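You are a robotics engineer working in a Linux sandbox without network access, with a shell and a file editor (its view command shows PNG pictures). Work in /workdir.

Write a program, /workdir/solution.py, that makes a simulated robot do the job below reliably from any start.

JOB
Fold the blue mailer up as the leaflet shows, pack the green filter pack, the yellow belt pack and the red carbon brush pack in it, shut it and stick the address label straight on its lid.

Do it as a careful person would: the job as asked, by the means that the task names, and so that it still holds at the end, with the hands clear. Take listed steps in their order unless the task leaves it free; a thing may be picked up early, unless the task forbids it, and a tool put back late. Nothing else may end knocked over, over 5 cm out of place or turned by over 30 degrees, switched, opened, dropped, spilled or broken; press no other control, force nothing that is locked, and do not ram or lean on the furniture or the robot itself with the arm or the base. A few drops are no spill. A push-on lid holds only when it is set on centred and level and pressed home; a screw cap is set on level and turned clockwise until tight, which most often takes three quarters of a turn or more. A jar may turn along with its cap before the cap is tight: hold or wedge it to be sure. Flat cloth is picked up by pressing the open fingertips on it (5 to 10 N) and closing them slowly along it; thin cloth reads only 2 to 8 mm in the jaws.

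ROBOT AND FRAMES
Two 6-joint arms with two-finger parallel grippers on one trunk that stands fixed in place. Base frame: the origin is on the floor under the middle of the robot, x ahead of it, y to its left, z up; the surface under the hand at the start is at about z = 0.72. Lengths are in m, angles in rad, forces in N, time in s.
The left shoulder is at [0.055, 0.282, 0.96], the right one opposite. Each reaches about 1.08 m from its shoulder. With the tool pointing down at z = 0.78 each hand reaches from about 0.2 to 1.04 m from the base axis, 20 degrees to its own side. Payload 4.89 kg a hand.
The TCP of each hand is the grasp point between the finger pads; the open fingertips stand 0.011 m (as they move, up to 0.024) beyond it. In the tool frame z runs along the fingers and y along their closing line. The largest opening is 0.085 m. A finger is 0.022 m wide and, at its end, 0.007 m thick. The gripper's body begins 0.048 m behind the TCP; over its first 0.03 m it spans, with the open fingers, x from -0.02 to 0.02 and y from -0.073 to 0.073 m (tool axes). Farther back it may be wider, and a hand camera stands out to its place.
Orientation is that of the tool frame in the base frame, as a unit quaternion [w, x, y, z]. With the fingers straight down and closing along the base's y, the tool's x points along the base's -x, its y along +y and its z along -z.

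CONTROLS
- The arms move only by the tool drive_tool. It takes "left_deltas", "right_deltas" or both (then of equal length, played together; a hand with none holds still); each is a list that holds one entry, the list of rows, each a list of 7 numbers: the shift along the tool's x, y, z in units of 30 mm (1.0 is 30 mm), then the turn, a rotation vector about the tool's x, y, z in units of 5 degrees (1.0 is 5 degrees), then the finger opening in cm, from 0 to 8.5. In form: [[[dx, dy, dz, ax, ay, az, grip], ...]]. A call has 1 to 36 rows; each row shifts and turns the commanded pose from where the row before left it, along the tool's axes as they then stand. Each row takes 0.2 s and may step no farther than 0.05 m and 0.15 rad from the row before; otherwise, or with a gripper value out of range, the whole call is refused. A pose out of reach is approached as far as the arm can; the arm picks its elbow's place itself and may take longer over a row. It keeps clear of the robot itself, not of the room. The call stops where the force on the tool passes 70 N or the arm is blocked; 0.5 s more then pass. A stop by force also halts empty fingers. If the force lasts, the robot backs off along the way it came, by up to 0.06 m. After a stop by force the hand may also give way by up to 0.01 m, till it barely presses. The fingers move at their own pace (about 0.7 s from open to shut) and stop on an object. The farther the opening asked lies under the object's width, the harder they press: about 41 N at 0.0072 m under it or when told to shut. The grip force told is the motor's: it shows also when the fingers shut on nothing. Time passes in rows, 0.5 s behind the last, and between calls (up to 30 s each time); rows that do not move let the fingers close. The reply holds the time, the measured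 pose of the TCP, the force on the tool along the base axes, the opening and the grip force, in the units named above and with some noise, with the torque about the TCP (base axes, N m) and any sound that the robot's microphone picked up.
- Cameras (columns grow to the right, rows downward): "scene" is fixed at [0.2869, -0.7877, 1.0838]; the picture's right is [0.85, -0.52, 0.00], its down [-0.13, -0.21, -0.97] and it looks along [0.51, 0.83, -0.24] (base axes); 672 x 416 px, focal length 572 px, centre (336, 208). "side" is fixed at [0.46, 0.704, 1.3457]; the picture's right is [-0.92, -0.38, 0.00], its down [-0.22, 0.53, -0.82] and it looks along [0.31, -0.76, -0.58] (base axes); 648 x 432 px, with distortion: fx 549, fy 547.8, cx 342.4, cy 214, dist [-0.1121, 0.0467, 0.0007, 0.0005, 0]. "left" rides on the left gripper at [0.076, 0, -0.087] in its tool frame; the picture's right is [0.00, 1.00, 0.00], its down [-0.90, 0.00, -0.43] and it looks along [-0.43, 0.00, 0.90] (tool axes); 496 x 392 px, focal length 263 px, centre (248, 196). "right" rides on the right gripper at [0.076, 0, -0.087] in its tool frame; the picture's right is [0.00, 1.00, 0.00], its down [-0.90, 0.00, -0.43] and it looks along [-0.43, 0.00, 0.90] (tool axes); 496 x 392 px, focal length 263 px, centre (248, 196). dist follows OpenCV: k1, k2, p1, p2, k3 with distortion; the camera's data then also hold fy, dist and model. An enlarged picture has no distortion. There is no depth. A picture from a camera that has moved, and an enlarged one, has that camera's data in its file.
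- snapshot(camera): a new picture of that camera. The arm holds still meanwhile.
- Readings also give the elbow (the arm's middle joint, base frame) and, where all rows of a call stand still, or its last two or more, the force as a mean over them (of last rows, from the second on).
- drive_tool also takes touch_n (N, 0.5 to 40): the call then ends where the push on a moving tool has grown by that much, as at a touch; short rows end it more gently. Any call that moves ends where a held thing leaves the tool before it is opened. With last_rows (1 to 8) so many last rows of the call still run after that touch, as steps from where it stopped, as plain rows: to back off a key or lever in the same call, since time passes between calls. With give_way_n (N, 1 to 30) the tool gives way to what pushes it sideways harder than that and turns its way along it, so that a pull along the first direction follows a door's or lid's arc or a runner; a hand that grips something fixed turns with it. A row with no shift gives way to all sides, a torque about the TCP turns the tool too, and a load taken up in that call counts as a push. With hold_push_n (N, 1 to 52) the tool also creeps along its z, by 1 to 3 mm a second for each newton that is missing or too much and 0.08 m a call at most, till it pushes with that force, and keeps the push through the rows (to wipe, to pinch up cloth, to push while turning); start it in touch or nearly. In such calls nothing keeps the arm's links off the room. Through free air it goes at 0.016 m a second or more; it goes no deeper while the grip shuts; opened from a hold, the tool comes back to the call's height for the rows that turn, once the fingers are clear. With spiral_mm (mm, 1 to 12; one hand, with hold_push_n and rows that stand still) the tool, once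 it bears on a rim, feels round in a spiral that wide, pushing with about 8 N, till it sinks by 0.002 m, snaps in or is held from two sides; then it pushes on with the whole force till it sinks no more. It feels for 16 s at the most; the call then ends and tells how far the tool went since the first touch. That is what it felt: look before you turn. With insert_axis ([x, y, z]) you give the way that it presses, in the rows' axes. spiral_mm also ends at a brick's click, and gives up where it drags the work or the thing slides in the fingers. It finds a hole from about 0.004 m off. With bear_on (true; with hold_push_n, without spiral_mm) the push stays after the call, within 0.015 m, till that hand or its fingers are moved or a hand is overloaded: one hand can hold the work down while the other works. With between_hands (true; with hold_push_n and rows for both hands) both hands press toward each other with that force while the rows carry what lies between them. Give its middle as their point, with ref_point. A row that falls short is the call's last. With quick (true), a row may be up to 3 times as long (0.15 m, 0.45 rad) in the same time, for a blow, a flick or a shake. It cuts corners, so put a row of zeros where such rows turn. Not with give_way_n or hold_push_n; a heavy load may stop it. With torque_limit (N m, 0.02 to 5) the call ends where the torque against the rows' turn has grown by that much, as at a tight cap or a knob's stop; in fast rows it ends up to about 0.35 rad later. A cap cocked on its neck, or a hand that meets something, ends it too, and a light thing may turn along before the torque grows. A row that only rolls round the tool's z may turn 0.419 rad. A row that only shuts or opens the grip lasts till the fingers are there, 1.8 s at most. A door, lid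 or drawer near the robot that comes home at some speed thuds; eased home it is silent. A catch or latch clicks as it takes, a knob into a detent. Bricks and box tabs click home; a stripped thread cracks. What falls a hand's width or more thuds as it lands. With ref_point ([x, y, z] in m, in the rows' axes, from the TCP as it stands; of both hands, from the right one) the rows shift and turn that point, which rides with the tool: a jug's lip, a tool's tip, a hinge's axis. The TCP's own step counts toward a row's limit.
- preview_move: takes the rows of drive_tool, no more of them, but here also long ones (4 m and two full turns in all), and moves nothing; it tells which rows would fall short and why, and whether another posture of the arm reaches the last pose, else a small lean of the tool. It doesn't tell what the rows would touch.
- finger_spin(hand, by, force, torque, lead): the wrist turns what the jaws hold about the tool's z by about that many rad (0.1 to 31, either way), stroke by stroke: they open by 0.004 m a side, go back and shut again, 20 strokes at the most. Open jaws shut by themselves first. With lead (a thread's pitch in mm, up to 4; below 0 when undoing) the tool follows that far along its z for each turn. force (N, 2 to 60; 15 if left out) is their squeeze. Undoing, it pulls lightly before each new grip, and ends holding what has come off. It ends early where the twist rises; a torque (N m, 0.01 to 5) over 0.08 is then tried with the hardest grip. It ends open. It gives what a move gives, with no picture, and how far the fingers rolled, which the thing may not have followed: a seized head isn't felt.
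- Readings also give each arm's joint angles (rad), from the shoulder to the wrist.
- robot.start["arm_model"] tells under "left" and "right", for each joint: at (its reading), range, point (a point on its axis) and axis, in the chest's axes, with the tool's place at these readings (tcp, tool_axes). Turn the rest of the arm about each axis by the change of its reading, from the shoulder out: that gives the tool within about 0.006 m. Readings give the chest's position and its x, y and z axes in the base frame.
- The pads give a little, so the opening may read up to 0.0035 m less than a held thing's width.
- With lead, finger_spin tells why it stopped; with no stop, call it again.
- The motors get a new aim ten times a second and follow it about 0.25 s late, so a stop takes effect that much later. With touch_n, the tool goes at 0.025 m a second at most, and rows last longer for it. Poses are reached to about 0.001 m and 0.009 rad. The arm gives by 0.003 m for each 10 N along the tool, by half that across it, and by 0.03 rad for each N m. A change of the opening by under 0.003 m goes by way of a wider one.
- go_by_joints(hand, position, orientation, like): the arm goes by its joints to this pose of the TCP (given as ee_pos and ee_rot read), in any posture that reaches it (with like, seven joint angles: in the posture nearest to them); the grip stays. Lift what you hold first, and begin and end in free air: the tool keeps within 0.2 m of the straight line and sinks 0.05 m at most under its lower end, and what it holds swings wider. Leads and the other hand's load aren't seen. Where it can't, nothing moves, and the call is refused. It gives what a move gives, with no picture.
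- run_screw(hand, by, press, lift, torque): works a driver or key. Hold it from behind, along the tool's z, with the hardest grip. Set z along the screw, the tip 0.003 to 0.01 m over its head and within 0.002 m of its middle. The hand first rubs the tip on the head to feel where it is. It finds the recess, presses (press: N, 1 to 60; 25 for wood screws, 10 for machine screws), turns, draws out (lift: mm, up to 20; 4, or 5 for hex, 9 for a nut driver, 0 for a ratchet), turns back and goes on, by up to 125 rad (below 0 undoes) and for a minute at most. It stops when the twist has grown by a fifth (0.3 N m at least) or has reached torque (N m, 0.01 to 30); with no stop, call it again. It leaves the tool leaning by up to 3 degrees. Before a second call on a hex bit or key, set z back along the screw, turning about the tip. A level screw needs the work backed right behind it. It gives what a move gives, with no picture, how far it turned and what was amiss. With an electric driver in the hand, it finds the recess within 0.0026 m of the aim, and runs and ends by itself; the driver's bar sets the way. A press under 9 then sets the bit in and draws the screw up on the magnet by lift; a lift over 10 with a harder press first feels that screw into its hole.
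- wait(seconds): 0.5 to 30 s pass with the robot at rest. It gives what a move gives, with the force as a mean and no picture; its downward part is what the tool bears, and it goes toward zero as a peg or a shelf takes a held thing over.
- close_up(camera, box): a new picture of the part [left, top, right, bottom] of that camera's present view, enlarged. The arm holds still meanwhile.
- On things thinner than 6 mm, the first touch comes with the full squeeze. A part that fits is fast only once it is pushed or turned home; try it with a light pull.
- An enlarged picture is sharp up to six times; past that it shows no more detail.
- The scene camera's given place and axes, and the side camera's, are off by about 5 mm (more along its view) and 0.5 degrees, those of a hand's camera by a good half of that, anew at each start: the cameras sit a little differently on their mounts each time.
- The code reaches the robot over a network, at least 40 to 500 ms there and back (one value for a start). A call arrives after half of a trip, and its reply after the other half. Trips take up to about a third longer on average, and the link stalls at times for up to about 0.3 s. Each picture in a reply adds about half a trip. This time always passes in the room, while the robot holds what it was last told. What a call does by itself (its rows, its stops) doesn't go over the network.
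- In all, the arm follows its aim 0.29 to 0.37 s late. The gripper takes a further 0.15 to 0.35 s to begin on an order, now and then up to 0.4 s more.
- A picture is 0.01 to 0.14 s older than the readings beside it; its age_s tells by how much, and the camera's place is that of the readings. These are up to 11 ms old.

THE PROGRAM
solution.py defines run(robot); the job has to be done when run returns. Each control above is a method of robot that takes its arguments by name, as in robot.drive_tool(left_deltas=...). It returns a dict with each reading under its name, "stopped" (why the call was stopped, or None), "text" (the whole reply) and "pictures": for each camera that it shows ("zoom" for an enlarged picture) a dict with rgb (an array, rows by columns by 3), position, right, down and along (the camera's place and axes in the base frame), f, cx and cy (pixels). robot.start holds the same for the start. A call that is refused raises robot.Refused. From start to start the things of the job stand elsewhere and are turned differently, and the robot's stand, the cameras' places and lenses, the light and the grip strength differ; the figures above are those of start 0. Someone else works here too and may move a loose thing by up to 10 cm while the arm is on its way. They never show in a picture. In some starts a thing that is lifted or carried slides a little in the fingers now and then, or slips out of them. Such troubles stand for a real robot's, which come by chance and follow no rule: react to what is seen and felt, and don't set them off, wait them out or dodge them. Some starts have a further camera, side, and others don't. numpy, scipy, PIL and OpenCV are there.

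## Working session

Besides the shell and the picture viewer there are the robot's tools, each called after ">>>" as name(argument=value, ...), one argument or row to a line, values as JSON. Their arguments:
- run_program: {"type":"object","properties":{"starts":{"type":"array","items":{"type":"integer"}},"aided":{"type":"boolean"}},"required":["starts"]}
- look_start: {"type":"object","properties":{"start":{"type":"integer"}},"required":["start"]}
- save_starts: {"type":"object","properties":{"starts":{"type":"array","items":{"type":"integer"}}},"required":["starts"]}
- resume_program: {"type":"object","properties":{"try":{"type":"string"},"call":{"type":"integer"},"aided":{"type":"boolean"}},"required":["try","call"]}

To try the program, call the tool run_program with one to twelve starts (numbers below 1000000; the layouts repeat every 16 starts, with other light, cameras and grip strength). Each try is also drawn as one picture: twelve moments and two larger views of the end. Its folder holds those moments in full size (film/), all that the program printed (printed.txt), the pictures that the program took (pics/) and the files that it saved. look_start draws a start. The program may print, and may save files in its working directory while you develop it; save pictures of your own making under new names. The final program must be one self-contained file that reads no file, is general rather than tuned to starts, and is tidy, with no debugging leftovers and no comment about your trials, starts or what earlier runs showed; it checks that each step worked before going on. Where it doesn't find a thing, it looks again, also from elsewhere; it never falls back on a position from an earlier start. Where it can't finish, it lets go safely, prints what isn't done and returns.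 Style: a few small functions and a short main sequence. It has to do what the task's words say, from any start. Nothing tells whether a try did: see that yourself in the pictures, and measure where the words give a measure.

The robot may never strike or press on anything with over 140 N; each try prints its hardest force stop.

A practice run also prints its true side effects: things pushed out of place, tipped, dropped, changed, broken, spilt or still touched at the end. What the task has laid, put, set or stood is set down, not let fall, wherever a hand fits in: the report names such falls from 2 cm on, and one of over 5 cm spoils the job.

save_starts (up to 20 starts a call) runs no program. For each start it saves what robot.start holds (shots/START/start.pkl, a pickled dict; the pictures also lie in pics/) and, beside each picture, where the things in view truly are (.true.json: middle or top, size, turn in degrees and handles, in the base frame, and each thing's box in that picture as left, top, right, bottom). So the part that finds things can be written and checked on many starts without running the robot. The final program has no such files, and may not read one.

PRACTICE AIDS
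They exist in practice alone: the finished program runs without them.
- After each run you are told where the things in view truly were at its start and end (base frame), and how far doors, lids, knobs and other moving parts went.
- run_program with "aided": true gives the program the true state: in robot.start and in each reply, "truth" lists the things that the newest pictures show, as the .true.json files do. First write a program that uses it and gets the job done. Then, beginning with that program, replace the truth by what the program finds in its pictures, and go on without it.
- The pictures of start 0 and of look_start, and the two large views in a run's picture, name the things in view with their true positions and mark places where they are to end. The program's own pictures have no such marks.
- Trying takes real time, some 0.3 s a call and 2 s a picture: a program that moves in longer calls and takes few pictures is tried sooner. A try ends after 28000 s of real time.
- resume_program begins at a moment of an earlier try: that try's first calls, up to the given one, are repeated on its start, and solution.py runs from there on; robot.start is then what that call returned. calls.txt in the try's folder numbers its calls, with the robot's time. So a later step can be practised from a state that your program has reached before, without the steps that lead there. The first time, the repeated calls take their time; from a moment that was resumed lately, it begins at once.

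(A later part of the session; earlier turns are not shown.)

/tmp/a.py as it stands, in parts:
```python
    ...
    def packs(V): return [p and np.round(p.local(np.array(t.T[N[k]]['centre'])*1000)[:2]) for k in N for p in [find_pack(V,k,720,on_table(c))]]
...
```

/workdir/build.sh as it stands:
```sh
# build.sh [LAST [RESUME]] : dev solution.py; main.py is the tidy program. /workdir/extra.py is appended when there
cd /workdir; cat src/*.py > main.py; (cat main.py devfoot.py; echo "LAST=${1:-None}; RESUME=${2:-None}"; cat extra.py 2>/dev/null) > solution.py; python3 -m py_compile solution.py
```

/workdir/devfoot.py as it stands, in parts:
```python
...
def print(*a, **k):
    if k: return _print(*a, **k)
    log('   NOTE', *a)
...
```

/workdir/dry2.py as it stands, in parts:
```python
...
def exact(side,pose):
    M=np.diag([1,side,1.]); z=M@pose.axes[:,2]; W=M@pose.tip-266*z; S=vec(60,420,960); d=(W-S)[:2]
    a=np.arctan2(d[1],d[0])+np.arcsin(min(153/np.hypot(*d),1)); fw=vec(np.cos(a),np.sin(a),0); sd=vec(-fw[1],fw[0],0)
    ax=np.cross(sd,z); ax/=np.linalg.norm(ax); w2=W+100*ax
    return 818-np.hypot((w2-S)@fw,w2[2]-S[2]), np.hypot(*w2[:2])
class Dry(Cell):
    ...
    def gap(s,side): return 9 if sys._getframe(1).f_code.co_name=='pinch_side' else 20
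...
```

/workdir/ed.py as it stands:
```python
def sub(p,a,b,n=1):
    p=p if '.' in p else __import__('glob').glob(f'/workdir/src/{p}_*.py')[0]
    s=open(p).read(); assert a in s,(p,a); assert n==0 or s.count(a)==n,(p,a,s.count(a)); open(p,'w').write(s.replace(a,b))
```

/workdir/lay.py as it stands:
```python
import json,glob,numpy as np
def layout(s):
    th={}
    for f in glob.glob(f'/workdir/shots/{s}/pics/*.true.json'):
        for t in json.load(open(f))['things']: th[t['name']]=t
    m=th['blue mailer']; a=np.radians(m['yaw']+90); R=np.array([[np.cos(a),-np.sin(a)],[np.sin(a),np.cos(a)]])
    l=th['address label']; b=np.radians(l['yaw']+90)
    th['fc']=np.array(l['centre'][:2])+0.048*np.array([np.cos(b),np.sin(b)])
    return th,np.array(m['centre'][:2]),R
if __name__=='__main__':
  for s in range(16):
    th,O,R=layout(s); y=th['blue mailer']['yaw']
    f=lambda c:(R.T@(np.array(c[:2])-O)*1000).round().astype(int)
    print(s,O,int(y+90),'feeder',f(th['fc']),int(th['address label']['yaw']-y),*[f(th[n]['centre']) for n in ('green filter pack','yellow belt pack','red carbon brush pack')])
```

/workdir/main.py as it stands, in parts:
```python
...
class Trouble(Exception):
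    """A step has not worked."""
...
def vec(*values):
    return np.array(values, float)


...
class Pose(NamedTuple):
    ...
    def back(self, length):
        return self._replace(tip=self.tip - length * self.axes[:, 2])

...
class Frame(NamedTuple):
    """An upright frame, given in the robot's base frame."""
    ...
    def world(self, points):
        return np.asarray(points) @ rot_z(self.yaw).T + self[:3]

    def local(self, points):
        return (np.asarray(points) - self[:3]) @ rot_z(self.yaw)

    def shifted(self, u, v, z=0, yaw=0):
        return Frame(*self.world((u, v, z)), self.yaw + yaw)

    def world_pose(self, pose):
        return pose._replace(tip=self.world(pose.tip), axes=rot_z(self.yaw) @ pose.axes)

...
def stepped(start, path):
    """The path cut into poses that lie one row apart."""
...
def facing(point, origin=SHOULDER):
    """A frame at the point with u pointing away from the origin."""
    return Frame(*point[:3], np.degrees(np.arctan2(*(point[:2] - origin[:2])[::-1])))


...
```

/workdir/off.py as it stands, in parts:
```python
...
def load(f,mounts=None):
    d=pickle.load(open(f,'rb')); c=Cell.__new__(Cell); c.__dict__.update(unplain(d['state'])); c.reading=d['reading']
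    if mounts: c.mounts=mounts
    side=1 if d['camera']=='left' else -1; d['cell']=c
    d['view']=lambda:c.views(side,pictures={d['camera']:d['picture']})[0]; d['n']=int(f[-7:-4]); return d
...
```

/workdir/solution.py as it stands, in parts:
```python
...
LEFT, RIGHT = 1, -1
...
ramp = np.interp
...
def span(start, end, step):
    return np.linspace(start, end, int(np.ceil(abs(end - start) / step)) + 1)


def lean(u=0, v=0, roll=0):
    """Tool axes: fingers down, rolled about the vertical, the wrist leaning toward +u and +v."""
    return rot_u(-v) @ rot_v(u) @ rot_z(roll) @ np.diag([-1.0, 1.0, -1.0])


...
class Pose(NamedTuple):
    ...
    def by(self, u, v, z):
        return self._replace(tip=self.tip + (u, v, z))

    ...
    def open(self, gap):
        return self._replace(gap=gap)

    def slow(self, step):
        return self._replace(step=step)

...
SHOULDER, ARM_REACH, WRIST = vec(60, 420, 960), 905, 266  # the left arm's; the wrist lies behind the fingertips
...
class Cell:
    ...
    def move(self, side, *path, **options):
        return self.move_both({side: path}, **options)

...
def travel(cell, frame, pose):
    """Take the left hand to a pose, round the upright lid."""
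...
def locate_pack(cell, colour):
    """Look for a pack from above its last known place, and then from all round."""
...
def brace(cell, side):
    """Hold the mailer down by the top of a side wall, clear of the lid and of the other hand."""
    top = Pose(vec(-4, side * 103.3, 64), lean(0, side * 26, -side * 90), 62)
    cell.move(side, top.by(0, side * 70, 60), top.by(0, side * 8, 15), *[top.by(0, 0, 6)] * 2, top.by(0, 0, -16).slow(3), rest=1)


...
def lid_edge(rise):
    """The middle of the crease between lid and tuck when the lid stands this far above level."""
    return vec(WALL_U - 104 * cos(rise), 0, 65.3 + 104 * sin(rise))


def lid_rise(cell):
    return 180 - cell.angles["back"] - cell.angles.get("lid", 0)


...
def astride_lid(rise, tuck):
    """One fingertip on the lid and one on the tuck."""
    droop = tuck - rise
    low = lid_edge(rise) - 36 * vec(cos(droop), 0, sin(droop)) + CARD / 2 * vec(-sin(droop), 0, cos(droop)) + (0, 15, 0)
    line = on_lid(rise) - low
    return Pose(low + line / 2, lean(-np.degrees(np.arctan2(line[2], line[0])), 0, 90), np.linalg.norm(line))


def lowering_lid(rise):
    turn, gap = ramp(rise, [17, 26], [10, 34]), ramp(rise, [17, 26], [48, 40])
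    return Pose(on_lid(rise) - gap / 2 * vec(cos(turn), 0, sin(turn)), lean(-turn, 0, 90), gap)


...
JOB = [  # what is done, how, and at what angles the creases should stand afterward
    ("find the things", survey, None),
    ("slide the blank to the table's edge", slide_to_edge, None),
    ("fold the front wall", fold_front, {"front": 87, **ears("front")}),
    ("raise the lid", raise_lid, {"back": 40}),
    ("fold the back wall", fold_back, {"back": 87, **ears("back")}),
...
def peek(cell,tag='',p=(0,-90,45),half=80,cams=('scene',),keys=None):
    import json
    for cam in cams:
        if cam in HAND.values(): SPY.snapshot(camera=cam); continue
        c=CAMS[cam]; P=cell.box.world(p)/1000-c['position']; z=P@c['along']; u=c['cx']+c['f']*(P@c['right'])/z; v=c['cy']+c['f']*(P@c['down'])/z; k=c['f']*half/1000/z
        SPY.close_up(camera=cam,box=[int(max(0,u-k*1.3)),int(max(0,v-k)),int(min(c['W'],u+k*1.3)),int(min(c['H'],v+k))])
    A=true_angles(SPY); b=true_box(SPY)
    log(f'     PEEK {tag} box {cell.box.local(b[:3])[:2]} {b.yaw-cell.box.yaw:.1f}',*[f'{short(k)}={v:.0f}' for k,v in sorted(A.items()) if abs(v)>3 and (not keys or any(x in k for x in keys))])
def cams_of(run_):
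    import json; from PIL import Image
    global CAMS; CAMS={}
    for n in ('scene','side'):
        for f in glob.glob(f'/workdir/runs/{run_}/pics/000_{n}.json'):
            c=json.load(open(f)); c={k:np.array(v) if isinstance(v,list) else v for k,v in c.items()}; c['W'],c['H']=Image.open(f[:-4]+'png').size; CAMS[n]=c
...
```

View /workdir/runs/092_start169/film/09_770s.png

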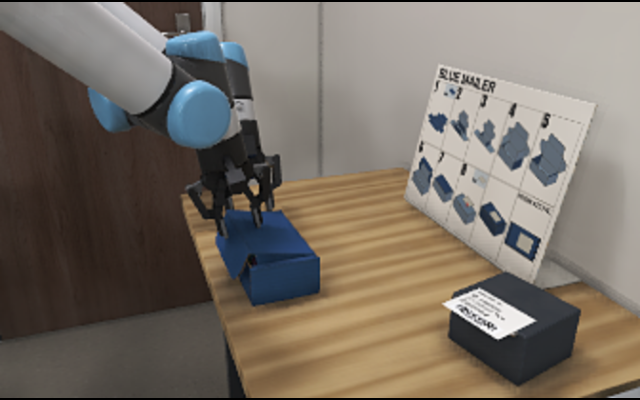

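```bash
cd /workdir && cp exp.py exp_inject.py && cat > exp.py <<'E'
cams_of('092_start169')
def tuck_lid_in(cell):
    K=('tuck','lid','wing','back','front')
    pk=lambda tag: peek(cell,tag,p=(-30,0,95),half=75,cams=('scene',),keys=None)
    draw = [Pose(lid_edge(rise) + (-30, 15, -12), lean(ramp(rise, [58, 75, 98], [15, 10, 0]), 0, 90), 85)
            for rise in span(max(lid_rise(cell), 55) + 6, 58, 5)]
    curl = [astride_lid(ramp(t, [0, 0.4, 0.8, 1], [60, 45, 35, 26]), ramp(t, [0, 0.8, 1], [50, 118, 116]))
            for t in span(0.28, 1, 0.045)]
    free = lowering_lid(8).by(0, 0, 25)
    brace(cell, LEFT); pk('braced')
    cell.move(RIGHT, draw[0].by(0, -150, 70), draw[0].by(0, 0, 65), *draw, draw[-1].by(3, 0, -3).open(60), rest=4); pk('drawn')
    cell.move(RIGHT, curl[0].slow(6), *curl[:6], rest=1); pk('curl a')
    cell.move(RIGHT, *curl[6:12], rest=1); pk('curl b')
    cell.move(RIGHT, *curl[12:], rest=1); pk('curl c')
    low=list(map(lowering_lid, span(26, 8, 1.5)))
    cell.move(RIGHT, *low[:4]); pk('low a')
    cell.move(RIGHT, *low[4:8]); pk('low b')
    cell.move(RIGHT, *low[8:],rest=2); pk('low c')
JOB[14]=(JOB[14][0],tuck_lid_in,None)
E
./build.sh 15 "('092_start169',14)"; cat exp.py >> solution.py; python3 -m py_compile solution.py
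```

```text
(no output)
```

>>> resume_program(
  try="092_start169",
  call=328,
  aided=true,
)

```text
start 169: the program ran to its end; ended at 777 s after 16 calls; force stops 0; side effects: spares mailer lid is still touched; spares mailer left side is still touched; spares mailer left roll is still touched; picture: runs/093_start169/film.png
truly, at the start (base frame, m): blue mailer middle [0.727, -0.053, 0.721], turned -99.0 degrees; green filter pack middle [0.745, 0.25, 0.729], turned 58.0 degrees; blue mailer inside top [0.731, -0.053, 0.723], turned -99.0 degrees; yellow belt pack middle [0.892, 0.246, 0.728], turned -66.0 degrees; red carbon brush pack middle [1.005, 0.091, 0.729], turned -131.0 degrees; address label middle [0.909, -0.394, 0.795], turned -77.0 degrees; blue mailer right front ear middle [0.626, -0.156, 0.721], turned to -0.0 degrees (shut 90.0, open 0.0); blue mailer left front ear middle [0.664, 0.078, 0.721], turned to -0.0 degrees (shut 90.0, open 0.0); blue mailer left inner wall middle [0.759, 0.144, 0.721], turned to 0.0 degrees (shut 90.0, open 0.0); blue mailer left wall top middle [0.754, 0.11, 0.721], turned to 0.0 degrees (shut 90.0, open 0.0); blue mailer right wall top middle [0.701, -0.216, 0.721], turned to 0.0 degrees (shut 90.0, open 0.0); blue mailer right inner wall middle [0.696, -0.249, 0.721], turned to 0.0 degrees (shut 90.0, open 0.0); blue mailer right outer wall middle [0.707, -0.181, 0.721], turned to -0.0 degrees (shut 90.0, open 0.0); blue mailer front wall middle [0.644, -0.039, 0.721], turned to -0.0 degrees (shut 90.0, open 0.0); blue mailer left outer wall middle [0.748, 0.076, 0.721], turned to -0.0 degrees (shut 90.0, open 0.0); blue mailer right back ear middle [0.791, -0.183, 0.721],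 turned to 0.0 degrees (shut 90.0, open 0.0)
truly, at the end (base frame, m): blue mailer middle [0.71, -0.068, 0.721], turned -89.0 degrees; green filter pack middle [0.717, -0.122, 0.732], turned 0.0 degrees; blue mailer inside top [0.714, -0.068, 0.723], turned -89.0 degrees; yellow belt pack middle [0.714, -0.015, 0.731], turned -3.0 degrees; red carbon brush pack middle [0.716, -0.067, 0.732], turned -180.0 degrees; address label middle [0.909, -0.394, 0.795], turned -77.0 degrees; blue mailer left wall top middle [0.709, 0.026, 0.785], turned to 88.5 degrees (shut 90.0, open 0.0); blue mailer left lid wing middle [0.706, 0.018, 0.772], turned to 92.4 degrees (shut 90.0, open 0.0); blue mailer tuck flap middle [0.66, -0.068, 0.777], turned to 100.3 degrees (shut 90.0, open 0.0); blue mailer left outer wall middle [0.709, 0.03, 0.753], turned to 90.4 degrees (shut 90.0, open 0.0); blue mailer left inner wall middle [0.71, 0.023, 0.754], turned to 90.8 degrees (shut 90.0, open 0.0); blue mailer lid middle [0.712, -0.068, 0.795], turned to 77.3 degrees (shut 90.0, open 0.0); blue mailer left front ear middle [0.68, 0.027, 0.752], turned to 90.0 degrees (shut 90.0, open 0.0); blue mailer left back ear middle [0.739, 0.027, 0.751], turned to 90.0 degrees (shut 90.0, open 0.0); blue mailer front wall middle [0.657, -0.068, 0.753], turned to 89.9 degrees (shut 90.0, open 0.0); blue mailer right lid wing middle [0.708, -0.153, 0.772], turned to 94.7 degrees (shut 90.0, open 0.0)
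truly, parts that move: blue mailer right front ear turns from 90 (shut) to 0 (open) degrees: -0 at the start, -54.2 to 163.7 on the way, 89.5 at the end; blue mailer left front ear turns from 90 (shut) to 0 (open) degrees: -0 at the start, -54.2 to 164.1 on the way, 90 at the end; blue mailer left inner wall turns from 90 (shut) to 0 (open) degrees: 0 at the start, 0 to 109.9 on the way, 90.8 at the end; blue mailer left wall top turns from 90 (shut) to 0 (open) degrees: 0 at the start, 0 to 90.9 on the way, 88.5 at the end; blue mailer right wall top turns from 90 (shut) to 0 (open) degrees: 0 at the start, -0.3 to 84.4 on the way, 84.1 at the end; blue mailer right inner wall turns from 90 (shut) to 0 (open) degrees: 0 at the start, 0 to 110.3 on the way, 95.2 at the end; blue mailer right outer wall turns from 90 (shut) to 0 (open) degrees: -0 at the start, -0 to 90.4 on the way, 89.6 at the end; blue mailer front wall turns from 90 (shut) to 0 (open) degrees: -0 at the start, -0 to 153.9 on the way, 89.9 at the end
```

```bash
cd /workdir; cut -c1-230 runs/093_start169/log.txt; ls runs/093_start169/pics; cat mont.py
```

```text
STEP 14 tuck the lid in (call 328)
#329 t=753 tuck_lid_in>brace:1192 L[ -3.1 102.4  63.5] F[-3.9  0.5 29.3] g64.4
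     PEEK braced box [-1.   1.2] 0.2 B=85 F=90 LBE=90 LFE=90 LI=91 LO=90 LT=88 LWg=92 T=74
#331 t=760 attempt>tuck_lid_in:1608 L[ -2.9 102.4  63.4] F[-2.7  0.6 28.7] g64.4 R[-28.8  15.2 139.3] F[ 2.3 -0.  -0.1] g60.9
     PEEK drawn box [-1.   1.2] -0.1 B=91 F=90 LBE=90 LFE=90 LI=91 LO=90 LT=88 LWg=92 L=36 RWg=95 T=74
#333 t=764 attempt>tuck_lid_in:1609 L[ -2.9 102.5  63.3] F[-4.2  1.3 28.7] g64.4 R[-22.   14.5 113.3] F[2.3 1.1 1.3] g48.2
     PEEK curl a box [-1.   1.2] -0.1 B=91 F=90 LBE=90 LFE=90 LI=91 LO=90 LT=88 LWg=92 L=43 RWg=95 T=95
#335 t=767 attempt>tuck_lid_in:1610 L[ -2.9 102.5  63.3] F[-3.7  1.4 28.3] g64.4 R[-22.4  14.9 101.6] F[-1.  -0.5  2.7] g39.7
     PEEK curl b box [-1.   1.2] -0.1 B=91 F=90 LBE=90 LFE=90 LI=91 LO=90 LT=88 LWg=92 L=50 RWg=95 T=113
#337 t=770 attempt>tuck_lid_in:1611 L[ -2.9 102.6  63.2] F[-3.3  0.9 28.4] g64.4 R[-27.1  14.9  87.5] F[-2.4 -0.7  3.4] g40.5
     PEEK curl c box [-1.   1.2] -0.1 B=91 F=90 LBE=90 LFE=90 LI=91 LO=90 LT=88 LWg=92 L=60 RWg=95 T=114
#339 t=772 attempt>tuck_lid_in:1613 L[ -2.8 102.6  63.2] F[-3.4  2.1 27.8] g64.4 R[-32.4  14.6  85.9] F[ 2.3 -0.6  2.9] g45.2
     PEEK low a box [-1.   1.2] -0.1 B=91 F=90 LBE=90 LFE=90 LI=91 LO=90 LT=88 LWg=92 L=64 RWg=95 T=106
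#341 t=774 attempt>tuck_lid_in:1614 L[ -2.8 102.6  63.2] F[-3.6  0.9 28.2] g64.4 R[-38.1  15.2  83.7] F[ 1.1 -0.7  1.3] g48.3
     PEEK low b box [-1.   1.2] -0.1 B=91 F=90 LBE=90 LFE=90 LI=91 LO=90 LT=88 LWg=92 L=70 RWg=95 T=104
#343 t=776 attempt>tuck_lid_in:1615 L[ -2.8 102.6  63.2] F[-2.6  1.7 28.4] g64.4 R[-40.7  15.2  74.8] F[0.4 0.8 3.3] g48.3
     PEEK low c box [-1.   1.2] -0.1 B=91 F=90 LBE=90 LFE=90 LI=91 LO=90 LT=88 LWg=92 L=77 RWg=95 T=100
   real 855
379_zoom.json
379_zoom.png
381_zoom.json
381_zoom.png
383_zoom.json
383_zoom.png
385_zoom.json
385_zoom.png
388_zoom.json
388_zoom.png
390_zoom.json
390_zoom.png
392_zoom.json
392_zoom.png
394_zoom.json
394_zoom.png
import sys
from PIL import Image, ImageDraw
import os
def mont(fs,cols,out='/tmp/m.png',scale=1.0):
    ims=[Image.open(f).convert('RGB') for f in fs]
    W=int(max(i.size[0] for i in ims)*scale);H=int(max(i.size[1] for i in ims)*scale)
    m=Image.new('RGB',(W*cols,H*((len(ims)+cols-1)//cols)))
    for k,(i,f) in enumerate(zip(ims,fs)):
        i=i.resize((int(i.size[0]*scale),int(i.size[1]*scale)),Image.LANCZOS)
        ImageDraw.Draw(i).text((3,3),os.path.basename(f),fill=(255,0,255))
        m.paste(i,((k%cols)*W,(k//cols)*H))
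    m.save(out)
if __name__=='__main__':
    mont(sys.argv[4:],int(sys.argv[2]),sys.argv[1],float(sys.argv[3]))
```

```bash
cd /workdir && python3 mont.py /tmp/m.png 4 0.6 runs/093_start169/pics/*zoom.png; python3 -c "
from PIL import Image; print(Image.open('/tmp/m.png').size)"
```

```text
(1612, 498)
```

View /tmp/m.png

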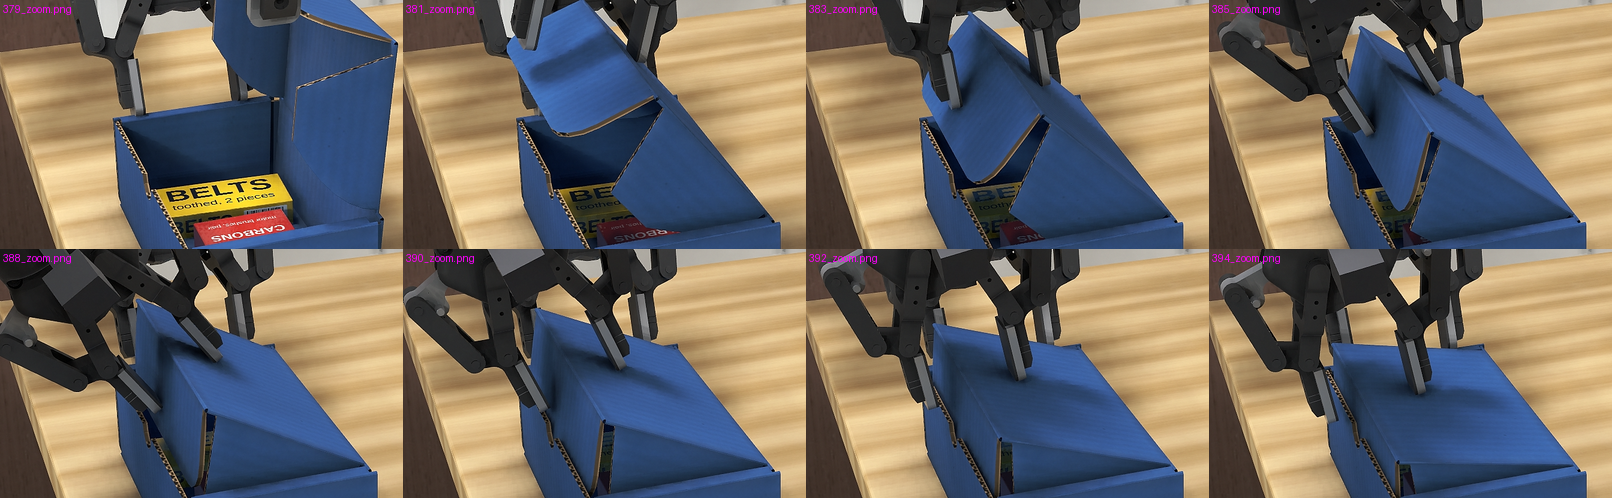

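```bash
cd /workdir && cat ed.py && cat dry2.py && sed -n '/STEP 10 /,$p' runs/092_start172/log.txt | cut -c1-250 | head -30; python3 - <<'E'
import json,glob
rows=[]
for d in sorted(glob.glob('/workdir/shots/*'),key=lambda s:int(s.split('/')[-1]) if s.split('/')[-1].isdigit() else 999):
    T={}
    for f in glob.glob(d+'/**/*.true.json',recursive=True):
        j=json.load(open(f)); j=j if isinstance(j,list) else j.get('things',j)
        for t in j: T[t['name']]=t
    print(d.split('/')[-1],*[f"{n.split()[0][:3]}{[round(x,2) for x in t['centre'][:2]]}" for n,t in sorted(T.items()) if 'pack' in n or n in('blue mailer','address label')])
E
```

```text
def sub(p,a,b,n=1):
    p=p if '.' in p else __import__('glob').glob(f'/workdir/src/{p}_*.py')[0]
    s=open(p).read(); assert a in s,(p,a); assert n==0 or s.count(a)==n,(p,a,s.count(a)); open(p,'w').write(s.replace(a,b))
"""offline: exact reach margin / trunk distance / arm distance per step (analytic)"""
import sys, pickle, numpy as np
exec(open('/workdir/main.py').read())
import lay
np.set_printoptions(precision=0, suppress=True, linewidth=200)
def truth(s):
    th,O,R=lay.layout(s); F=lambda n,dz,dy=0:Frame(*(np.array(th[n]['centre'][:2])*1000),dz,wrap(th[n]['yaw']+dy))
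    return F('blue mailer',720,90),F('address label',795,90),{n.split()[0]:F(n,720) for n in ('green filter pack','red carbon brush pack','yellow belt pack')}
def exact(side,pose):
    M=np.diag([1,side,1.]); z=M@pose.axes[:,2]; W=M@pose.tip-266*z; S=vec(60,420,960); d=(W-S)[:2]
    a=np.arctan2(d[1],d[0])+np.arcsin(min(153/np.hypot(*d),1)); fw=vec(np.cos(a),np.sin(a),0); sd=vec(-fw[1],fw[0],0)
    ax=np.cross(sd,z); ax/=np.linalg.norm(ax); w2=W+100*ax
    return 818-np.hypot((w2-S)@fw,w2[2]-S[2]), np.hypot(*w2[:2])
class Dry(Cell):
    def __init__(s,n):
        super().__init__(type('R',(),dict(start=pickle.load(open(f'/workdir/shots/{n}/start.pkl','rb'))))); s.rec={}; s.step=0
    def hand(s,side,gap=None): return s.aim[side] if hasattr(s,'aim') else super().hand(side,gap)
    def gap(s,side): return 9 if sys._getframe(1).f_code.co_name=='pinch_side' else 20
    def views(s,*a,**k): return [type('V',(),dict(mask=lambda s,c:[0],project=lambda s,p:0))()]*len(a)
    def move_both(s,paths,frame=None,rest=0,**o):
        f=sys._getframe(1)
        while f.f_code.co_name in ('move','look_from'): f=f.f_back
        if f.f_code.co_name=='stroke_side': s.clicks=1
        for side,path in paths.items():
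            for p in stepped(s.aim[side],[(frame or s.box).world_pose(p) for p in path]):
                m,b=exact(side,p); k=f'{s.step}{HAND[side][0]}:{f.f_code.co_name}'; r=s.rec.get(k,(999,999)); s.rec[k]=(min(r[0],m),min(r[1],b)); s.aim[side]=p
        return True
def go(n,dyaw=-4):
    global calibrate,measure,find_pack,find_label,refine,check_pinch,label_on_lid,sample,holds
    c=Dry(n); c.box,c.label,c.packs=truth(n); label=c.label; c.table=Frame(*pickle.load(open('/workdir/tables.pkl','rb'))[n])
    def measure(cell,e=()): look_round(cell,0,cell.box); look_round(cell,1,cell.box); cell.angles.update(e); cell.box=cell.box._replace(z=720)
    calibrate=lambda *a:0; find_pack=lambda v,col,z,a:c.packs[col]; find_label=lambda *a:None if sys._getframe(1).f_lineno>peel_label.__code__.co_firstlineno+12 else label
    refine=lambda *a:(tuple(a[3]),1); check_pinch=lambda *a:0; sample=lambda *a:np.ones(1); label_on_lid=lambda c:c.box.shifted(0,-18,66); holds=lambda *a:True
    g=choose_workplace(c); feeder=c.label.world([(u,v,0) for u in span(-35,107,15) for v in span(-60,60,15)]); P=np.vstack([p.world(flat_face(*PACKS[k][:2])) for k,p in c.packs.items()])
    o=f'{n} goal {np.array(g)[[0,1,3]]} turn {g.yaw-c.table.yaw:.0f} clear {np.array([clearance(g,ELBOWROOM,feeder),clearance(g,BLANK,P)])}'
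    for w in (0,1,2): look_round(c,w,c.box._replace(yaw=c.table.yaw))
    for i,(name,step,e) in list(enumerate(JOB))[1:]:
        c.step=i
        if i==10:
            turn_tray(c)
            for col in sorted(PACKS,key=lambda k:c.packs[k].x): pick_pack(c,col); place_pack(c,col,0,8)
            c.box=g
        else:
            try: step(c)
            except Trouble as t: o+=f' T{i}'
        if i==1: c.box=c.box.shifted(5,0)
        if i==3: c.box=c.box.shifted(4,-4,0,dyaw)
        e is None or measure(c,e)
        if i in (6,8): c.angles['back']=75 if i==6 else 91
    return o+' REACH '+' '.join(f'{k}{v[0]:.0f}' for k,v in c.rec.items() if v[0]<35)+' BODY '+' '.join(f'{k}{v[1]:.0f}' for k,v in c.rec.items() if v[1]<265)
if __name__=='__main__':
    for n in [int(a) for a in sys.argv[1:]] or range(16): print(go(n))
STEP 10 put the packs in (call 214)
#215 t=527 carry>grip_wall:756 R[-53.7 -50.3  31.5] F[ 0.4 -0.   0.2] g2.9
#216 t=531 turn_tray>carry:773 R[-41.4   1.1  31.7] F[0.2 0.3 0.1] g2.9
#217 t=533 carry>release_wall:762 R[-54.5 -69.3 102.2] F[0.4 0.3 0.5] g34.9
#218 t=536 measure>look_round:551 L[-41.6 185.4 253.6] F[ 0.5 -0.3  0.3] g85.0 R[ -40.3 -185.8  254.5] F[-0.4  0.4 -0.1] g84.9
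#221 t=541 measure>look_round:551 L[ 20.4 170.3 250.7] F[ 0.1  0.  -0.1] g85.0 R[  21.2 -170.   249.5] F[-0.1 -0.4  1. ] g84.9
#224 t=545 measure>measure:623 L[-38.3 185.  255.1] F[-0.3 -0.3  1.5] g85.0 R[ -41.1 -184.2  255.3] F[-0.1  0.5  0.4] g84.9
   measure 0.89 moved [1.5 0.5] -0.0 z 720.0 F=90 B=91
#225 t=549 packs_inside>travel:1036 L[  3.   -2.1 168.3] F[-0.1  0.4 -0.6] g85.0
   packs 
   NOTE INJECT pick_pack
#227 t=554 locate_pack>travel:1036 L[-345.5  324.9  166.6] F[-0.5 -0.5  0.4] g85.0 left hand out of reach, approached as far as the arm can: row 15 (row 15: the arm would meet the robot's body;
   NOTE Trouble: out of reach, approached as far as the arm can: row 15 (row 15: the arm would meet the robot's body; short by 0.004 m and 0.017 rad)
#228 t=557 attempt>let_go:1429 L[-335.6  318.9  178.4] F[ 0.1 -0.1 -0.1] g85.0 the left forearm leant on something, up to 67 N hardest press of base, trunk or arm so far: 63 N stopped in row 7 (left hand): the arm was blocked; the commanded pose is n
#229 t=560 attempt>let_go:1429 R[ -43.8 -191.3  370.1] F[ 0.1  0.2 -0.2] g84.9 hardest press of base, trunk or arm so far: 63 N
#230 t=563 measure>look_round:551 L[-39.  186.1 255. ] F[ 0.  -0.2 -0.5] g85.0 R[ -39.5 -185.9  254.7] F[-0.3 -0.2  0. ] g84.9 hardest press of base, trunk or arm so far: 63 N
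#233 t=567 measure>look_round:551 L[ 18.8 170.2 250.3] F[-1.3  0.3  0.4] g85.0 R[  19.8 -169.7  250.3] F[ 0.2 -0.1  0.3] g84.9 hardest press of base, trunk or arm so far: 63 N
#236 t=571 measure>measure:623 L[-38.3 184.2 254.4] F[-0.2 -0.  -0.2] g85.0 R[ -40.9 -183.6  254.2] F[-0.4 -0.8  0.7] g84.9 hardest press of base, trunk or arm so far: 63 N
   measure 0.87 moved [0.2 0.1] -0.0 z 720.0 F=90 B=91
#237 t=579 carry>grip_wall:756 R[-54.  -49.8  31.5] F[ 0.1 -0.6  0.1] g2.7 hardest press of base, trunk or arm so far: 63 N
#238 t=583 bring_back>carry:773 R[-32.5 -92.1  32. ] F[-0.3 -0.6 -1.3] g2.7 hardest press of base, trunk or arm so far: 63 N
#239 t=586 carry>release_wall:762 R[-52.5 -66.8 101.9] F[-0.  -0.6  0.4] g34.8 hardest press of base, trunk or arm so far: 63 N
#240 t=589 measure>look_round:551 L[-39.9 182.6 255.5] F[-0.6  0.8  0.2] g85.0 R[ -39.6 -184.2  255. ] F[ 0.6 -0.4  0.1] g85.0 hardest press of base, trunk or arm so far: 63 N
#243 t=594 measure>look_round:551 L[ 20.2 170.7 248.5] F[ 0.6 -0.4  0.5] g85.0 R[  20.8 -170.2  249.6] F[ 0.5  0.1 -0.7] g85.0 hardest press of base, trunk or arm so far: 63 N
#246 t=598 measure>measure:623 L[-40.6 185.9 254.5] F[0.8 0.1 1. ] g85.0 R[ -41.3 -184.8  254.9] F[-0.4 -0.  -0.3] g85.0 hardest press of base, trunk or arm so far: 63 N
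   measure 0.87 moved [ 1.1 -0.5] -0.3 z 720.0 F=90 B=91
#247 t=604 carry>grip_wall:756 R[-55.  -51.2  33.3] F[ 0.8 -0.6  0.5] g2.9 hardest press of base, trunk or arm so far: 63 N
#248 t=608 turn_tray>carry:773 R[-41.7   3.3  33.1] F[-0.1  0.6  0.5] g2.9 hardest press of base, trunk or arm so far: 63 N
#249 t=610 carry>release_wall:762 R[-55.1 -69.8 101.2] F[-0.   0.3  0.6] g34.7 hardest press of base, trunk or arm so far: 63 N
#250 t=614 measure>look_round:551 L[-39.6 185.8 253.7] F[-0.2 -0.3 -0.8] g85.0 R[ -41.3 -184.8  254.3] F[ 0.6 -0.2 -0.5] g85.0 hardest press of base, trunk or arm so far: 63 N
0 add[0.81, -0.3] blu[0.68, -0.04] gre[0.75, 0.27] red[0.91, 0.15] yel[0.93, 0.27]
1 add[0.92, -0.24] blu[0.74, -0.01] gre[0.72, 0.28] red[0.88, 0.3] yel[0.88, 0.22]
2 add[0.83, -0.3] blu[0.74, 0.06] gre[0.79, 0.37] red[1.01, 0.12] yel[0.92, 0.26]
3 add[0.91, -0.28] blu[0.71, 0.03] gre[0.74, 0.31] red[0.96, 0.2] yel[1.02, 0.35]
4 add[0.92, -0.38] blu[0.68, -0.07] gre[0.69, 0.25] red[0.92, 0.14] yel[0.84, 0.26]
5 add[0.85, -0.36] blu[0.72, -0.1] gre[0.91, 0.16] red[0.97, 0.06] yel[0.66, 0.25]
6 add[0.85, -0.29] blu[0.75, 0.05] gre[0.64, 0.3] red[0.94, 0.28] yel[0.86, 0.36]
7 add[0.69, -0.25] blu[0.69, 0.06] gre[0.72, 0.4] red[0.78, 0.31] yel[0.85, 0.41]
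8 add[1.01, -0.25] blu[0.76, 0.06] gre[0.76, 0.42] red[0.96, 0.28] yel[1.05, 0.38]
9 add[0.91, -0.39] blu[0.73, -0.05] gre[0.74, 0.25] red[1.0, 0.09] yel[0.89, 0.25]
10 add[1.0, -0.31] blu[0.72, 0.02] gre[0.85, 0.32] red[0.91, 0.19] yel[0.98, 0.28]
11 add[0.94, -0.31] blu[0.65, -0.11] gre[0.46, 0.15] red[0.69, 0.23] yel[0.64, 0.34]
12 add[0.87, -0.24] blu[0.58, -0.16] gre[0.6, 0.23] red[0.35, 0.04] yel[0.57, 0.09]
13 add[0.9, -0.29] blu[0.76, -0.0] gre[0.71, 0.27] red[0.75, 0.37] yel[0.93, 0.31]
14 add[0.77, -0.21] blu[0.73, 0.1] gre[0.87, 0.43] red[0.82, 0.32] yel[0.67, 0.44]
15 add[0.86, -0.39] blu[0.71, -0.06] gre[0.77, 0.22] red[1.0, 0.14] yel[0.98, 0.26]
16 add[0.81, -0.3] blu[0.68, -0.04] gre[0.75, 0.27] red[0.91, 0.15] yel[0.93, 0.27]
17 add[0.92, -0.24] blu[0.74, -0.01] gre[0.72, 0.28] red[0.88, 0.3] yel[0.88, 0.22]
18 add[0.83, -0.3] blu[0.74, 0.06] gre[0.79, 0.37] red[1.01, 0.12] yel[0.92, 0.26]
19 add[0.91, -0.28] blu[0.71, 0.03] gre[0.74, 0.31] red[0.96, 0.2] yel[1.02, 0.35]
20 add[0.92, -0.38] blu[0.68, -0.07] gre[0.69, 0.25] red[0.92, 0.14] yel[0.84, 0.26]
21 add[0.85, -0.36] blu[0.72, -0.1] gre[0.91, 0.16] red[0.97, 0.06] yel[0.66, 0.25]
22 add[0.85, -0.29] blu[0.75, 0.05] gre[0.64, 0.3] red[0.94, 0.28] yel[0.86, 0.36]
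23 add[0.69, -0.25] blu[0.69, 0.06] gre[0.72, 0.4] red[0.78, 0.31] yel[0.85, 0.41]
24 add[1.01, -0.25] blu[0.76, 0.06] gre[0.76, 0.42] red[0.96, 0.28] yel[1.05, 0.38]
25 add[0.91, -0.39] blu[0.73, -0.05] gre[0.74, 0.25] red[1.0, 0.09] yel[0.89, 0.25]
26 add[1.0, -0.31] blu[0.72, 0.02] gre[0.85, 0.32] red[0.91, 0.19] yel[0.98, 0.28]
27 add[0.94, -0.31] blu[0.65, -0.11] gre[0.46, 0.15] red[0.69, 0.23] yel[0.64, 0.34]
28 add[0.87, -0.24] blu[0.58, -0.16] gre[0.6, 0.23] red[0.35, 0.04] yel[0.57, 0.09]
29 add[0.9, -0.29] blu[0.76, -0.0] gre[0.71, 0.27] red[0.75, 0.37] yel[0.93, 0.31]
30 add[0.77, -0.21] blu[0.73, 0.1] gre[0.87, 0.43] red[0.82, 0.32] yel[0.67, 0.44]
31 add[0.86, -0.39] blu[0.71, -0.06] gre[0.77, 0.22] red[1.0, 0.14] yel[0.98, 0.26]
32 add[0.81, -0.3] blu[0.68, -0.04] gre[0.75, 0.27] red[0.91, 0.15] yel[0.93, 0.27]
33 add[0.92, -0.24] blu[0.74, -0.01] gre[0.72, 0.28] red[0.88, 0.3] yel[0.88, 0.22]
34 add[0.83, -0.3] blu[0.74, 0.06] gre[0.79, 0.37] red[1.01, 0.12] yel[0.92, 0.26]
35 add[0.91, -0.28] blu[0.71, 0.03] gre[0.74, 0.31] red[0.96, 0.2] yel[1.02, 0.35]
```

```bash
cd /workdir && python3 - <<'E'
from ed import sub
sub('h','''    curl = [astride_lid(ramp(t, [0, 0.4, 0.8, 1], [60, 45, 35, 26]), ramp(t, [0, 0.8, 1], [50, 118, 116]))
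            for t in span(0.28, 1, 0.045)]
''','''    curl = [astride_lid(ramp(tuck, [74, 84, 118], [49.5, 45, 37]), tuck) for tuck in span(74, 118, 4)]
''')
sub('h','''    cell.move(RIGHT, curl[0].slow(6), *curl, rest=1)
    if cell.gap(RIGHT) > curl[-1].gap + 6:
        raise Trouble("the tuck does not curl in")
    cell.move(RIGHT, *map(lowering_lid, span(26, 8, 1.5)), rest=2)
''','''    cell.move(RIGHT, curl[0].slow(6), *curl, rest=5)
    if cell.gap(RIGHT) > curl[-1].gap + 6:
        raise Trouble("the tuck does not curl in")
    cell.move(RIGHT, *[astride_lid(rise, 118) for rise in span(37, 26, 2)], rest=2)
    cell.move(RIGHT, *map(lowering_lid, span(26, 8, 1.5)), rest=2)
''')
E
./build.sh; python3 dry2.py 11 12; python3 - <<'E'
import sys; sys.argv=['x']
exec(open('/workdir/dry2.py').read().split("if __name__")[0])
T=Frame(*pickle.load(open('/workdir/tables.pkl','rb'))[12]); print('table',np.array(T), T.local((350,40,720)))
for x,y in [(350,40),(300,100),(280,110),(290,-30),(260,60),(420,110),(400,-40),(460,150),(380,200)]:
    p=Frame(x,y,720,0); f=facing(p)
    print(x,y,'tab',T.local(p[:3])[:2],'look',[np.array(exact(LEFT,f.world_pose(Pose(vec(u,0,150),lean(l),85))))[1].round() for u,l in ((-50,-25),(-30,0),(0,0),(10,15))],
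      'grip',[[round(exact(LEFT,f._replace(yaw=f.yaw+dy).world_pose(Pose(vec(0,0,9),lean(l),60)))[1]) for dy in(-90,-45,0,45,90)] for l in (-10,0,10)])
E
```

```text
11 goal [ 609. -117.   40.] turn -5 clear [19. 22.] REACH 12r:fold_wing-5 BODY 
12 goal [ 556. -208.   40.] turn -5 clear [47. 30.] REACH  BODY 5l:fold_ears257 8l:roll_side259 10l:travel263 11l:fold_wing227 11l:look_round228
table [ 480. -255.  720.   44.] [114. 302.   0.]
350 40 tab [114. 302.] look [np.float64(265.0), np.float64(274.0), np.float64(284.0), np.float64(322.0)] grip [[321, 300, 271, 249, 248], [284, 284, 284, 284, 284], [248, 272, 304, 323, 321]]
300 100 tab [120. 380.] look [np.float64(275.0), np.float64(260.0), np.float64(262.0), np.float64(283.0)] grip [[298, 284, 260, 236, 227], [262, 262, 262, 262, 262], [227, 242, 271, 294, 298]]
280 110 tab [113. 401.] look [np.float64(275.0), np.float64(253.0), np.float64(252.0), np.float64(266.0)] grip [[288, 276, 254, 231, 218], [252, 252, 252, 252, 252], [218, 230, 258, 282, 288]]
290 -30 tab [ 22. 294.] look [np.float64(221.0), np.float64(215.0), np.float64(223.0), np.float64(262.0)] grip [[261, 241, 213, 189, 187], [223, 223, 223, 223, 223], [187, 212, 244, 263, 261]]
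260 60 tab [ 64. 379.] look [np.float64(257.0), np.float64(222.0), np.float64(220.0), np.float64(234.0)] grip [[256, 246, 224, 199, 185], [220, 220, 220, 220, 220], [185, 197, 225, 249, 256]]
420 110 tab [213. 303.] look [np.float64(312.0), np.float64(346.0), np.float64(359.0), np.float64(404.0)] grip [[395, 370, 340, 320, 325], [359, 359, 359, 359, 359], [325, 352, 384, 401, 395]]
400 -40 tab [ 93. 210.] look [np.float64(265.0), np.float64(306.0), np.float64(322.0), np.float64(375.0)] grip [[356, 329, 299, 281, 289], [322, 322, 322, 322, 322], [289, 320, 351, 366, 356]]
460 150 tab [269. 303.] look [np.float64(342.0), np.float64(389.0), np.float64(404.0), np.float64(454.0)] grip [[439, 412, 382, 364, 372], [404, 404, 404, 404, 404], [372, 401, 432, 448, 439]]
380 200 tab [247. 395.] look [np.float64(318.0), np.float64(347.0), np.float64(357.0), np.float64(395.0)] grip [[393, 371, 342, 322, 323], [357, 357, 357, 357, 357], [323, 347, 378, 397, 393]]
```

```bash
cd /workdir && python3 - <<'E'
import sys; sys.argv=['x']
exec(open('/workdir/dry2.py').read().split("if __name__")[0])
s=pickle.load(open('runs/092_start172/snap_226.pkl','rb'))['state']; print(s['box'],s['packs'])
box=Frame(*s['box'][1]); p=Frame(*s['packs']['red'][1]).shifted(70,70); print(np.array(p), box.world((-345.5,324.9,166.6)))
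f=facing(p); P=f.world_pose(Pose(vec(-50,0,150),lean(-25),85)); print(f.yaw,P.tip,P.back(266).tip,exact(LEFT,P))
start=box.world_pose(Pose(vec(3,0,168),lean(),85))
for q in stepped(start,[P]): print(q.tip,q.back(266).tip,np.array(exact(LEFT,q)))
E
grep -n "#227\|#228" runs/092_start172/log.txt | cut -c1-400; sed -n 1,60p kin.py
```

```text
('Frame', (np.float64(590.8974256244396), np.float64(-192.8572161194509), np.float64(719.9852440537338), np.float64(-6.43751109491793))) {'green': ('Frame', (np.float64(604.8857050546393), np.float64(230.5062356989322), np.float64(719.2336496500329), np.float64(150.9681115692569))), 'red': ('Frame', (np.float64(346.3352162932587), np.float64(37.41336052593156), np.float64(719.3661521898734), np.float64(63.604705993662094))), 'yellow': ('Frame', (np.float64(576.2560930051314), np.float64(94.04831875964904), np.float64(719.3762873786965), np.float64(115.818442346896)))}
[315. 131. 719.  64.] [284. 169. 887.]
-48.58084747595283 [282. 169. 869.] [ 207.  253. 1110.] (np.float64(681.9679743739365), np.float64(284.9298761413254))
[ 566. -160.  886.] [ 556. -155. 1152.] [147. 486.]
[ 537. -127.  884.] [ 519. -116. 1150.] [201. 443.]
[509. -94. 883.] [ 482.  -77. 1147.] [256. 402.]
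[481. -61. 881.] [ 446.  -37. 1144.] [310. 365.]
[452. -28. 879.] [ 410.    4. 1140.] [365. 333.]
[424.   4. 878.] [ 374.   44. 1136.] [420. 307.]
[396.  37. 876.] [ 340.   86. 1131.] [474. 288.]
[367.  70. 874.] [ 306.  127. 1127.] [529. 278.]
[339. 103. 873.] [ 272.  169. 1122.] [583. 275.]
[310. 136. 871.] [ 239.  211. 1116.] [636. 279.]
[282. 169. 869.] [ 207.  253. 1110.] [682. 285.]
195:#227 t=554 locate_pack>travel:1036 L[-345.5  324.9  166.6] F[-0.5 -0.5  0.4] g85.0 left hand out of reach, approached as far as the arm can: row 15 (row 15: the arm would meet the robot's body;
197:#228 t=557 attempt>let_go:1429 L[-335.6  318.9  178.4] F[ 0.1 -0.1 -0.1] g85.0 the left forearm leant on something, up to 67 N hardest press of base, trunk or arm so far: 63 N stopped in row 7 (left hand): the arm was blocked; the commanded pose is now the measured one
import numpy as np, pickle
from scipy.spatial.transform import Rotation as Rot
from scipy.optimize import least_squares
AM=pickle.load(open('/workdir/shots/0/start.pkl','rb'))['arm_model']
J=[0,1,3,4,5,6]
def fk(h,q,full=False):
    m=AM[h]; R=np.eye(3); t=np.zeros(3); pts=[]
    for k,j in enumerate(J):
        a=np.array(m['axis'][j]); a/=np.linalg.norm(a); p=np.array(m['point'][j])
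        pts.append(R@p+t+[0,0,.96])
        Rj=Rot.from_rotvec(a*(q[k]-m['at'][j])).as_matrix()
        t=R@(p-Rj@p)+t; R=R@Rj
    P=R@np.array(m['tcp'])+t+[0,0,.96]; Rt=R@np.array(m['tool_axes']).T
    return (P,Rt,pts) if full else (P,Rt)
def ik(h,P,R,q0=None):
    m=AM[h]; q0=np.array([m['at'][j] for j in J]) if q0 is None else q0
    lo=[m['range'][j][0] for j in J]; hi=[m['range'][j][1] for j in J]
    def f(q):
        p,r=fk(h,q); return np.r_[p-P,0.3*Rot.from_matrix(r@R.T).as_rotvec()]
    s=least_squares(f,np.clip(q0,np.array(lo)+1e-4,np.array(hi)-1e-4),bounds=(lo,hi)); return s.x,np.linalg.norm(s.fun)
```

```bash
cd /workdir && python3 - <<'E'
from ed import sub
sub('g','''def locate_pack(cell, colour):
    """Look for a pack from above its last known place, and then from all round."""
    for which in (None, 2, 0, 3, 1):
        if which is None and cell.packs[colour]:
            travel(cell, facing(cell.packs[colour]), Pose(vec(-50, 0, 150), lean(-25), 85))
            views = cell.views(LEFT)
''','''def locate_pack(cell, colour):
    """Look for a pack from above its last known place, and then from all round."""
    last, cell.packs[colour] = cell.packs[colour], None
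    for which in (None, 2, 0, 3, 1):
        if which is None and last:
            slant = ramp(np.hypot(*(last[:2] - SHOULDER[:2])), [400, 560], [0, 25])  # keeps the wrist off the shoulder
            travel(cell, facing(last), Pose(vec(-2 * slant, 0, 150), lean(-slant), 85))
            views = cell.views(LEFT)
''')
E
cat > exp.py <<'E'
_t=tuck_lid_in
def tuck_lid_in(cell):
    _t(cell); peek(cell,'after',cams=('left',))
JOB[14]=(JOB[14][0],tuck_lid_in,JOB[14][2])
E
./build.sh 16 "('092_start169',14)"; cat exp.py >> solution.py; python3 -m py_compile solution.py
```

```text
(no output)
```

>>> resume_program(
  try="092_start169",
  call=328,
  aided=true,
)

```text
start 169: the program ran to its end; ended at 822 s after 27 calls; force stops 0; side effects: none; picture: runs/094_start169/film.png
truly, at the start (base frame, m): blue mailer middle [0.727, -0.053, 0.721], turned -99.0 degrees; green filter pack middle [0.745, 0.25, 0.729], turned 58.0 degrees; blue mailer inside top [0.731, -0.053, 0.723], turned -99.0 degrees; yellow belt pack middle [0.892, 0.246, 0.728], turned -66.0 degrees; red carbon brush pack middle [1.005, 0.091, 0.729], turned -131.0 degrees; address label middle [0.909, -0.394, 0.795], turned -77.0 degrees; blue mailer right front ear middle [0.626, -0.156, 0.721], turned to -0.0 degrees (shut 90.0, open 0.0); blue mailer left front ear middle [0.664, 0.078, 0.721], turned to -0.0 degrees (shut 90.0, open 0.0); blue mailer left inner wall middle [0.759, 0.144, 0.721], turned to 0.0 degrees (shut 90.0, open 0.0); blue mailer left wall top middle [0.754, 0.11, 0.721], turned to 0.0 degrees (shut 90.0, open 0.0); blue mailer right wall top middle [0.701, -0.216, 0.721], turned to 0.0 degrees (shut 90.0, open 0.0); blue mailer right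 inner wall middle [0.696, -0.249, 0.721], turned to 0.0 degrees (shut 90.0, open 0.0); blue mailer right outer wall middle [0.707, -0.181, 0.721], turned to -0.0 degrees (shut 90.0, open 0.0); blue mailer front wall middle [0.644, -0.039, 0.721], turned to -0.0 degrees (shut 90.0, open 0.0); blue mailer left outer wall middle [0.748, 0.076, 0.721], turned to -0.0 degrees (shut 90.0, open 0.0); blue mailer right back ear middle [0.791, -0.183, 0.721], turned to 0.0 degrees (shut 90.0, open 0.0)
truly, at the end (base frame, m): green filter pack middle [0.717, -0.122, 0.732], turned 0.0 degrees; yellow belt pack middle [0.714, -0.015, 0.731], turned -3.0 degrees; address label middle [0.909, -0.394, 0.795], turned -77.0 degrees; blue mailer left wall top middle [0.709, 0.027, 0.785], turned to 88.5 degrees (shut 90.0, open 0.0); blue mailer right wall top middle [0.712, -0.163, 0.785], turned to 83.9 degrees (shut 90.0, open 0.0); blue mailer left lid wing middle [0.71, 0.018, 0.76], turned to 92.4 degrees (shut 90.0, open 0.0); blue mailer right lid wing middle [0.713, -0.153, 0.76], turned to 94.6 degrees (shut 90.0, open 0.0); blue mailer left outer wall middle [0.709, 0.03, 0.753], turned to 89.6 degrees (shut 90.0, open 0.0); blue mailer right outer wall middle [0.712, -0.167, 0.753], turned to 89.6 degrees (shut 90.0, open 0.0); blue mailer right inner wall middle [0.712, -0.159, 0.754], turned to 95.4 degrees (shut 90.0, open 0.0); blue mailer left inner wall middle [0.709, 0.023, 0.754], turned to 90.8 degrees (shut 90.0, open 0.0); blue mailer lid middle [0.711, -0.068, 0.783], turned to 90.8 degrees (shut 90.0, open 0.0); blue mailer tuck flap middle [0.66, -0.069, 0.753], turned to 88.8 degrees (shut 90.0, open 0.0); blue mailer front wall middle [0.657, -0.069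, 0.753], turned to 89.1 degrees (shut 90.0, open 0.0); blue mailer back wall middle [0.763, -0.067, 0.753], turned to 91.2 degrees (shut 90.0, open 0.0); label feeder middle [0.955, -0.383, 0.757], turned -77.0 degrees
truly, parts that move: blue mailer right front ear turns from 90 (shut) to 0 (open) degrees: -0 at the start, -0 to 89.5 on the way, 89.5 at the end; blue mailer left front ear turns from 90 (shut) to 0 (open) degrees: -0 at the start, -0 to 90 on the way, 89.5 at the end; blue mailer left inner wall turns from 90 (shut) to 0 (open) degrees: 0 at the start, 0 to 90.8 on the way, 90.8 at the end; blue mailer left wall top turns from 90 (shut) to 0 (open) degrees: 0 at the start, 0 to 88.5 on the way, 88.5 at the end; blue mailer right wall top turns from 90 (shut) to 0 (open) degrees: 0 at the start, 0 to 84.1 on the way, 83.9 at the end; blue mailer right inner wall turns from 90 (shut) to 0 (open) degrees: 0 at the start, 0 to 95.4 on the way, 95.4 at the end; blue mailer right outer wall turns from 90 (shut) to 0 (open) degrees: -0 at the start, -0 to 89.6 on the way, 89.6 at the end; blue mailer front wall turns from 90 (shut) to 0 (open) degrees: -0 at the start, -0 to 89.9 on the way, 89.1 at the end
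```

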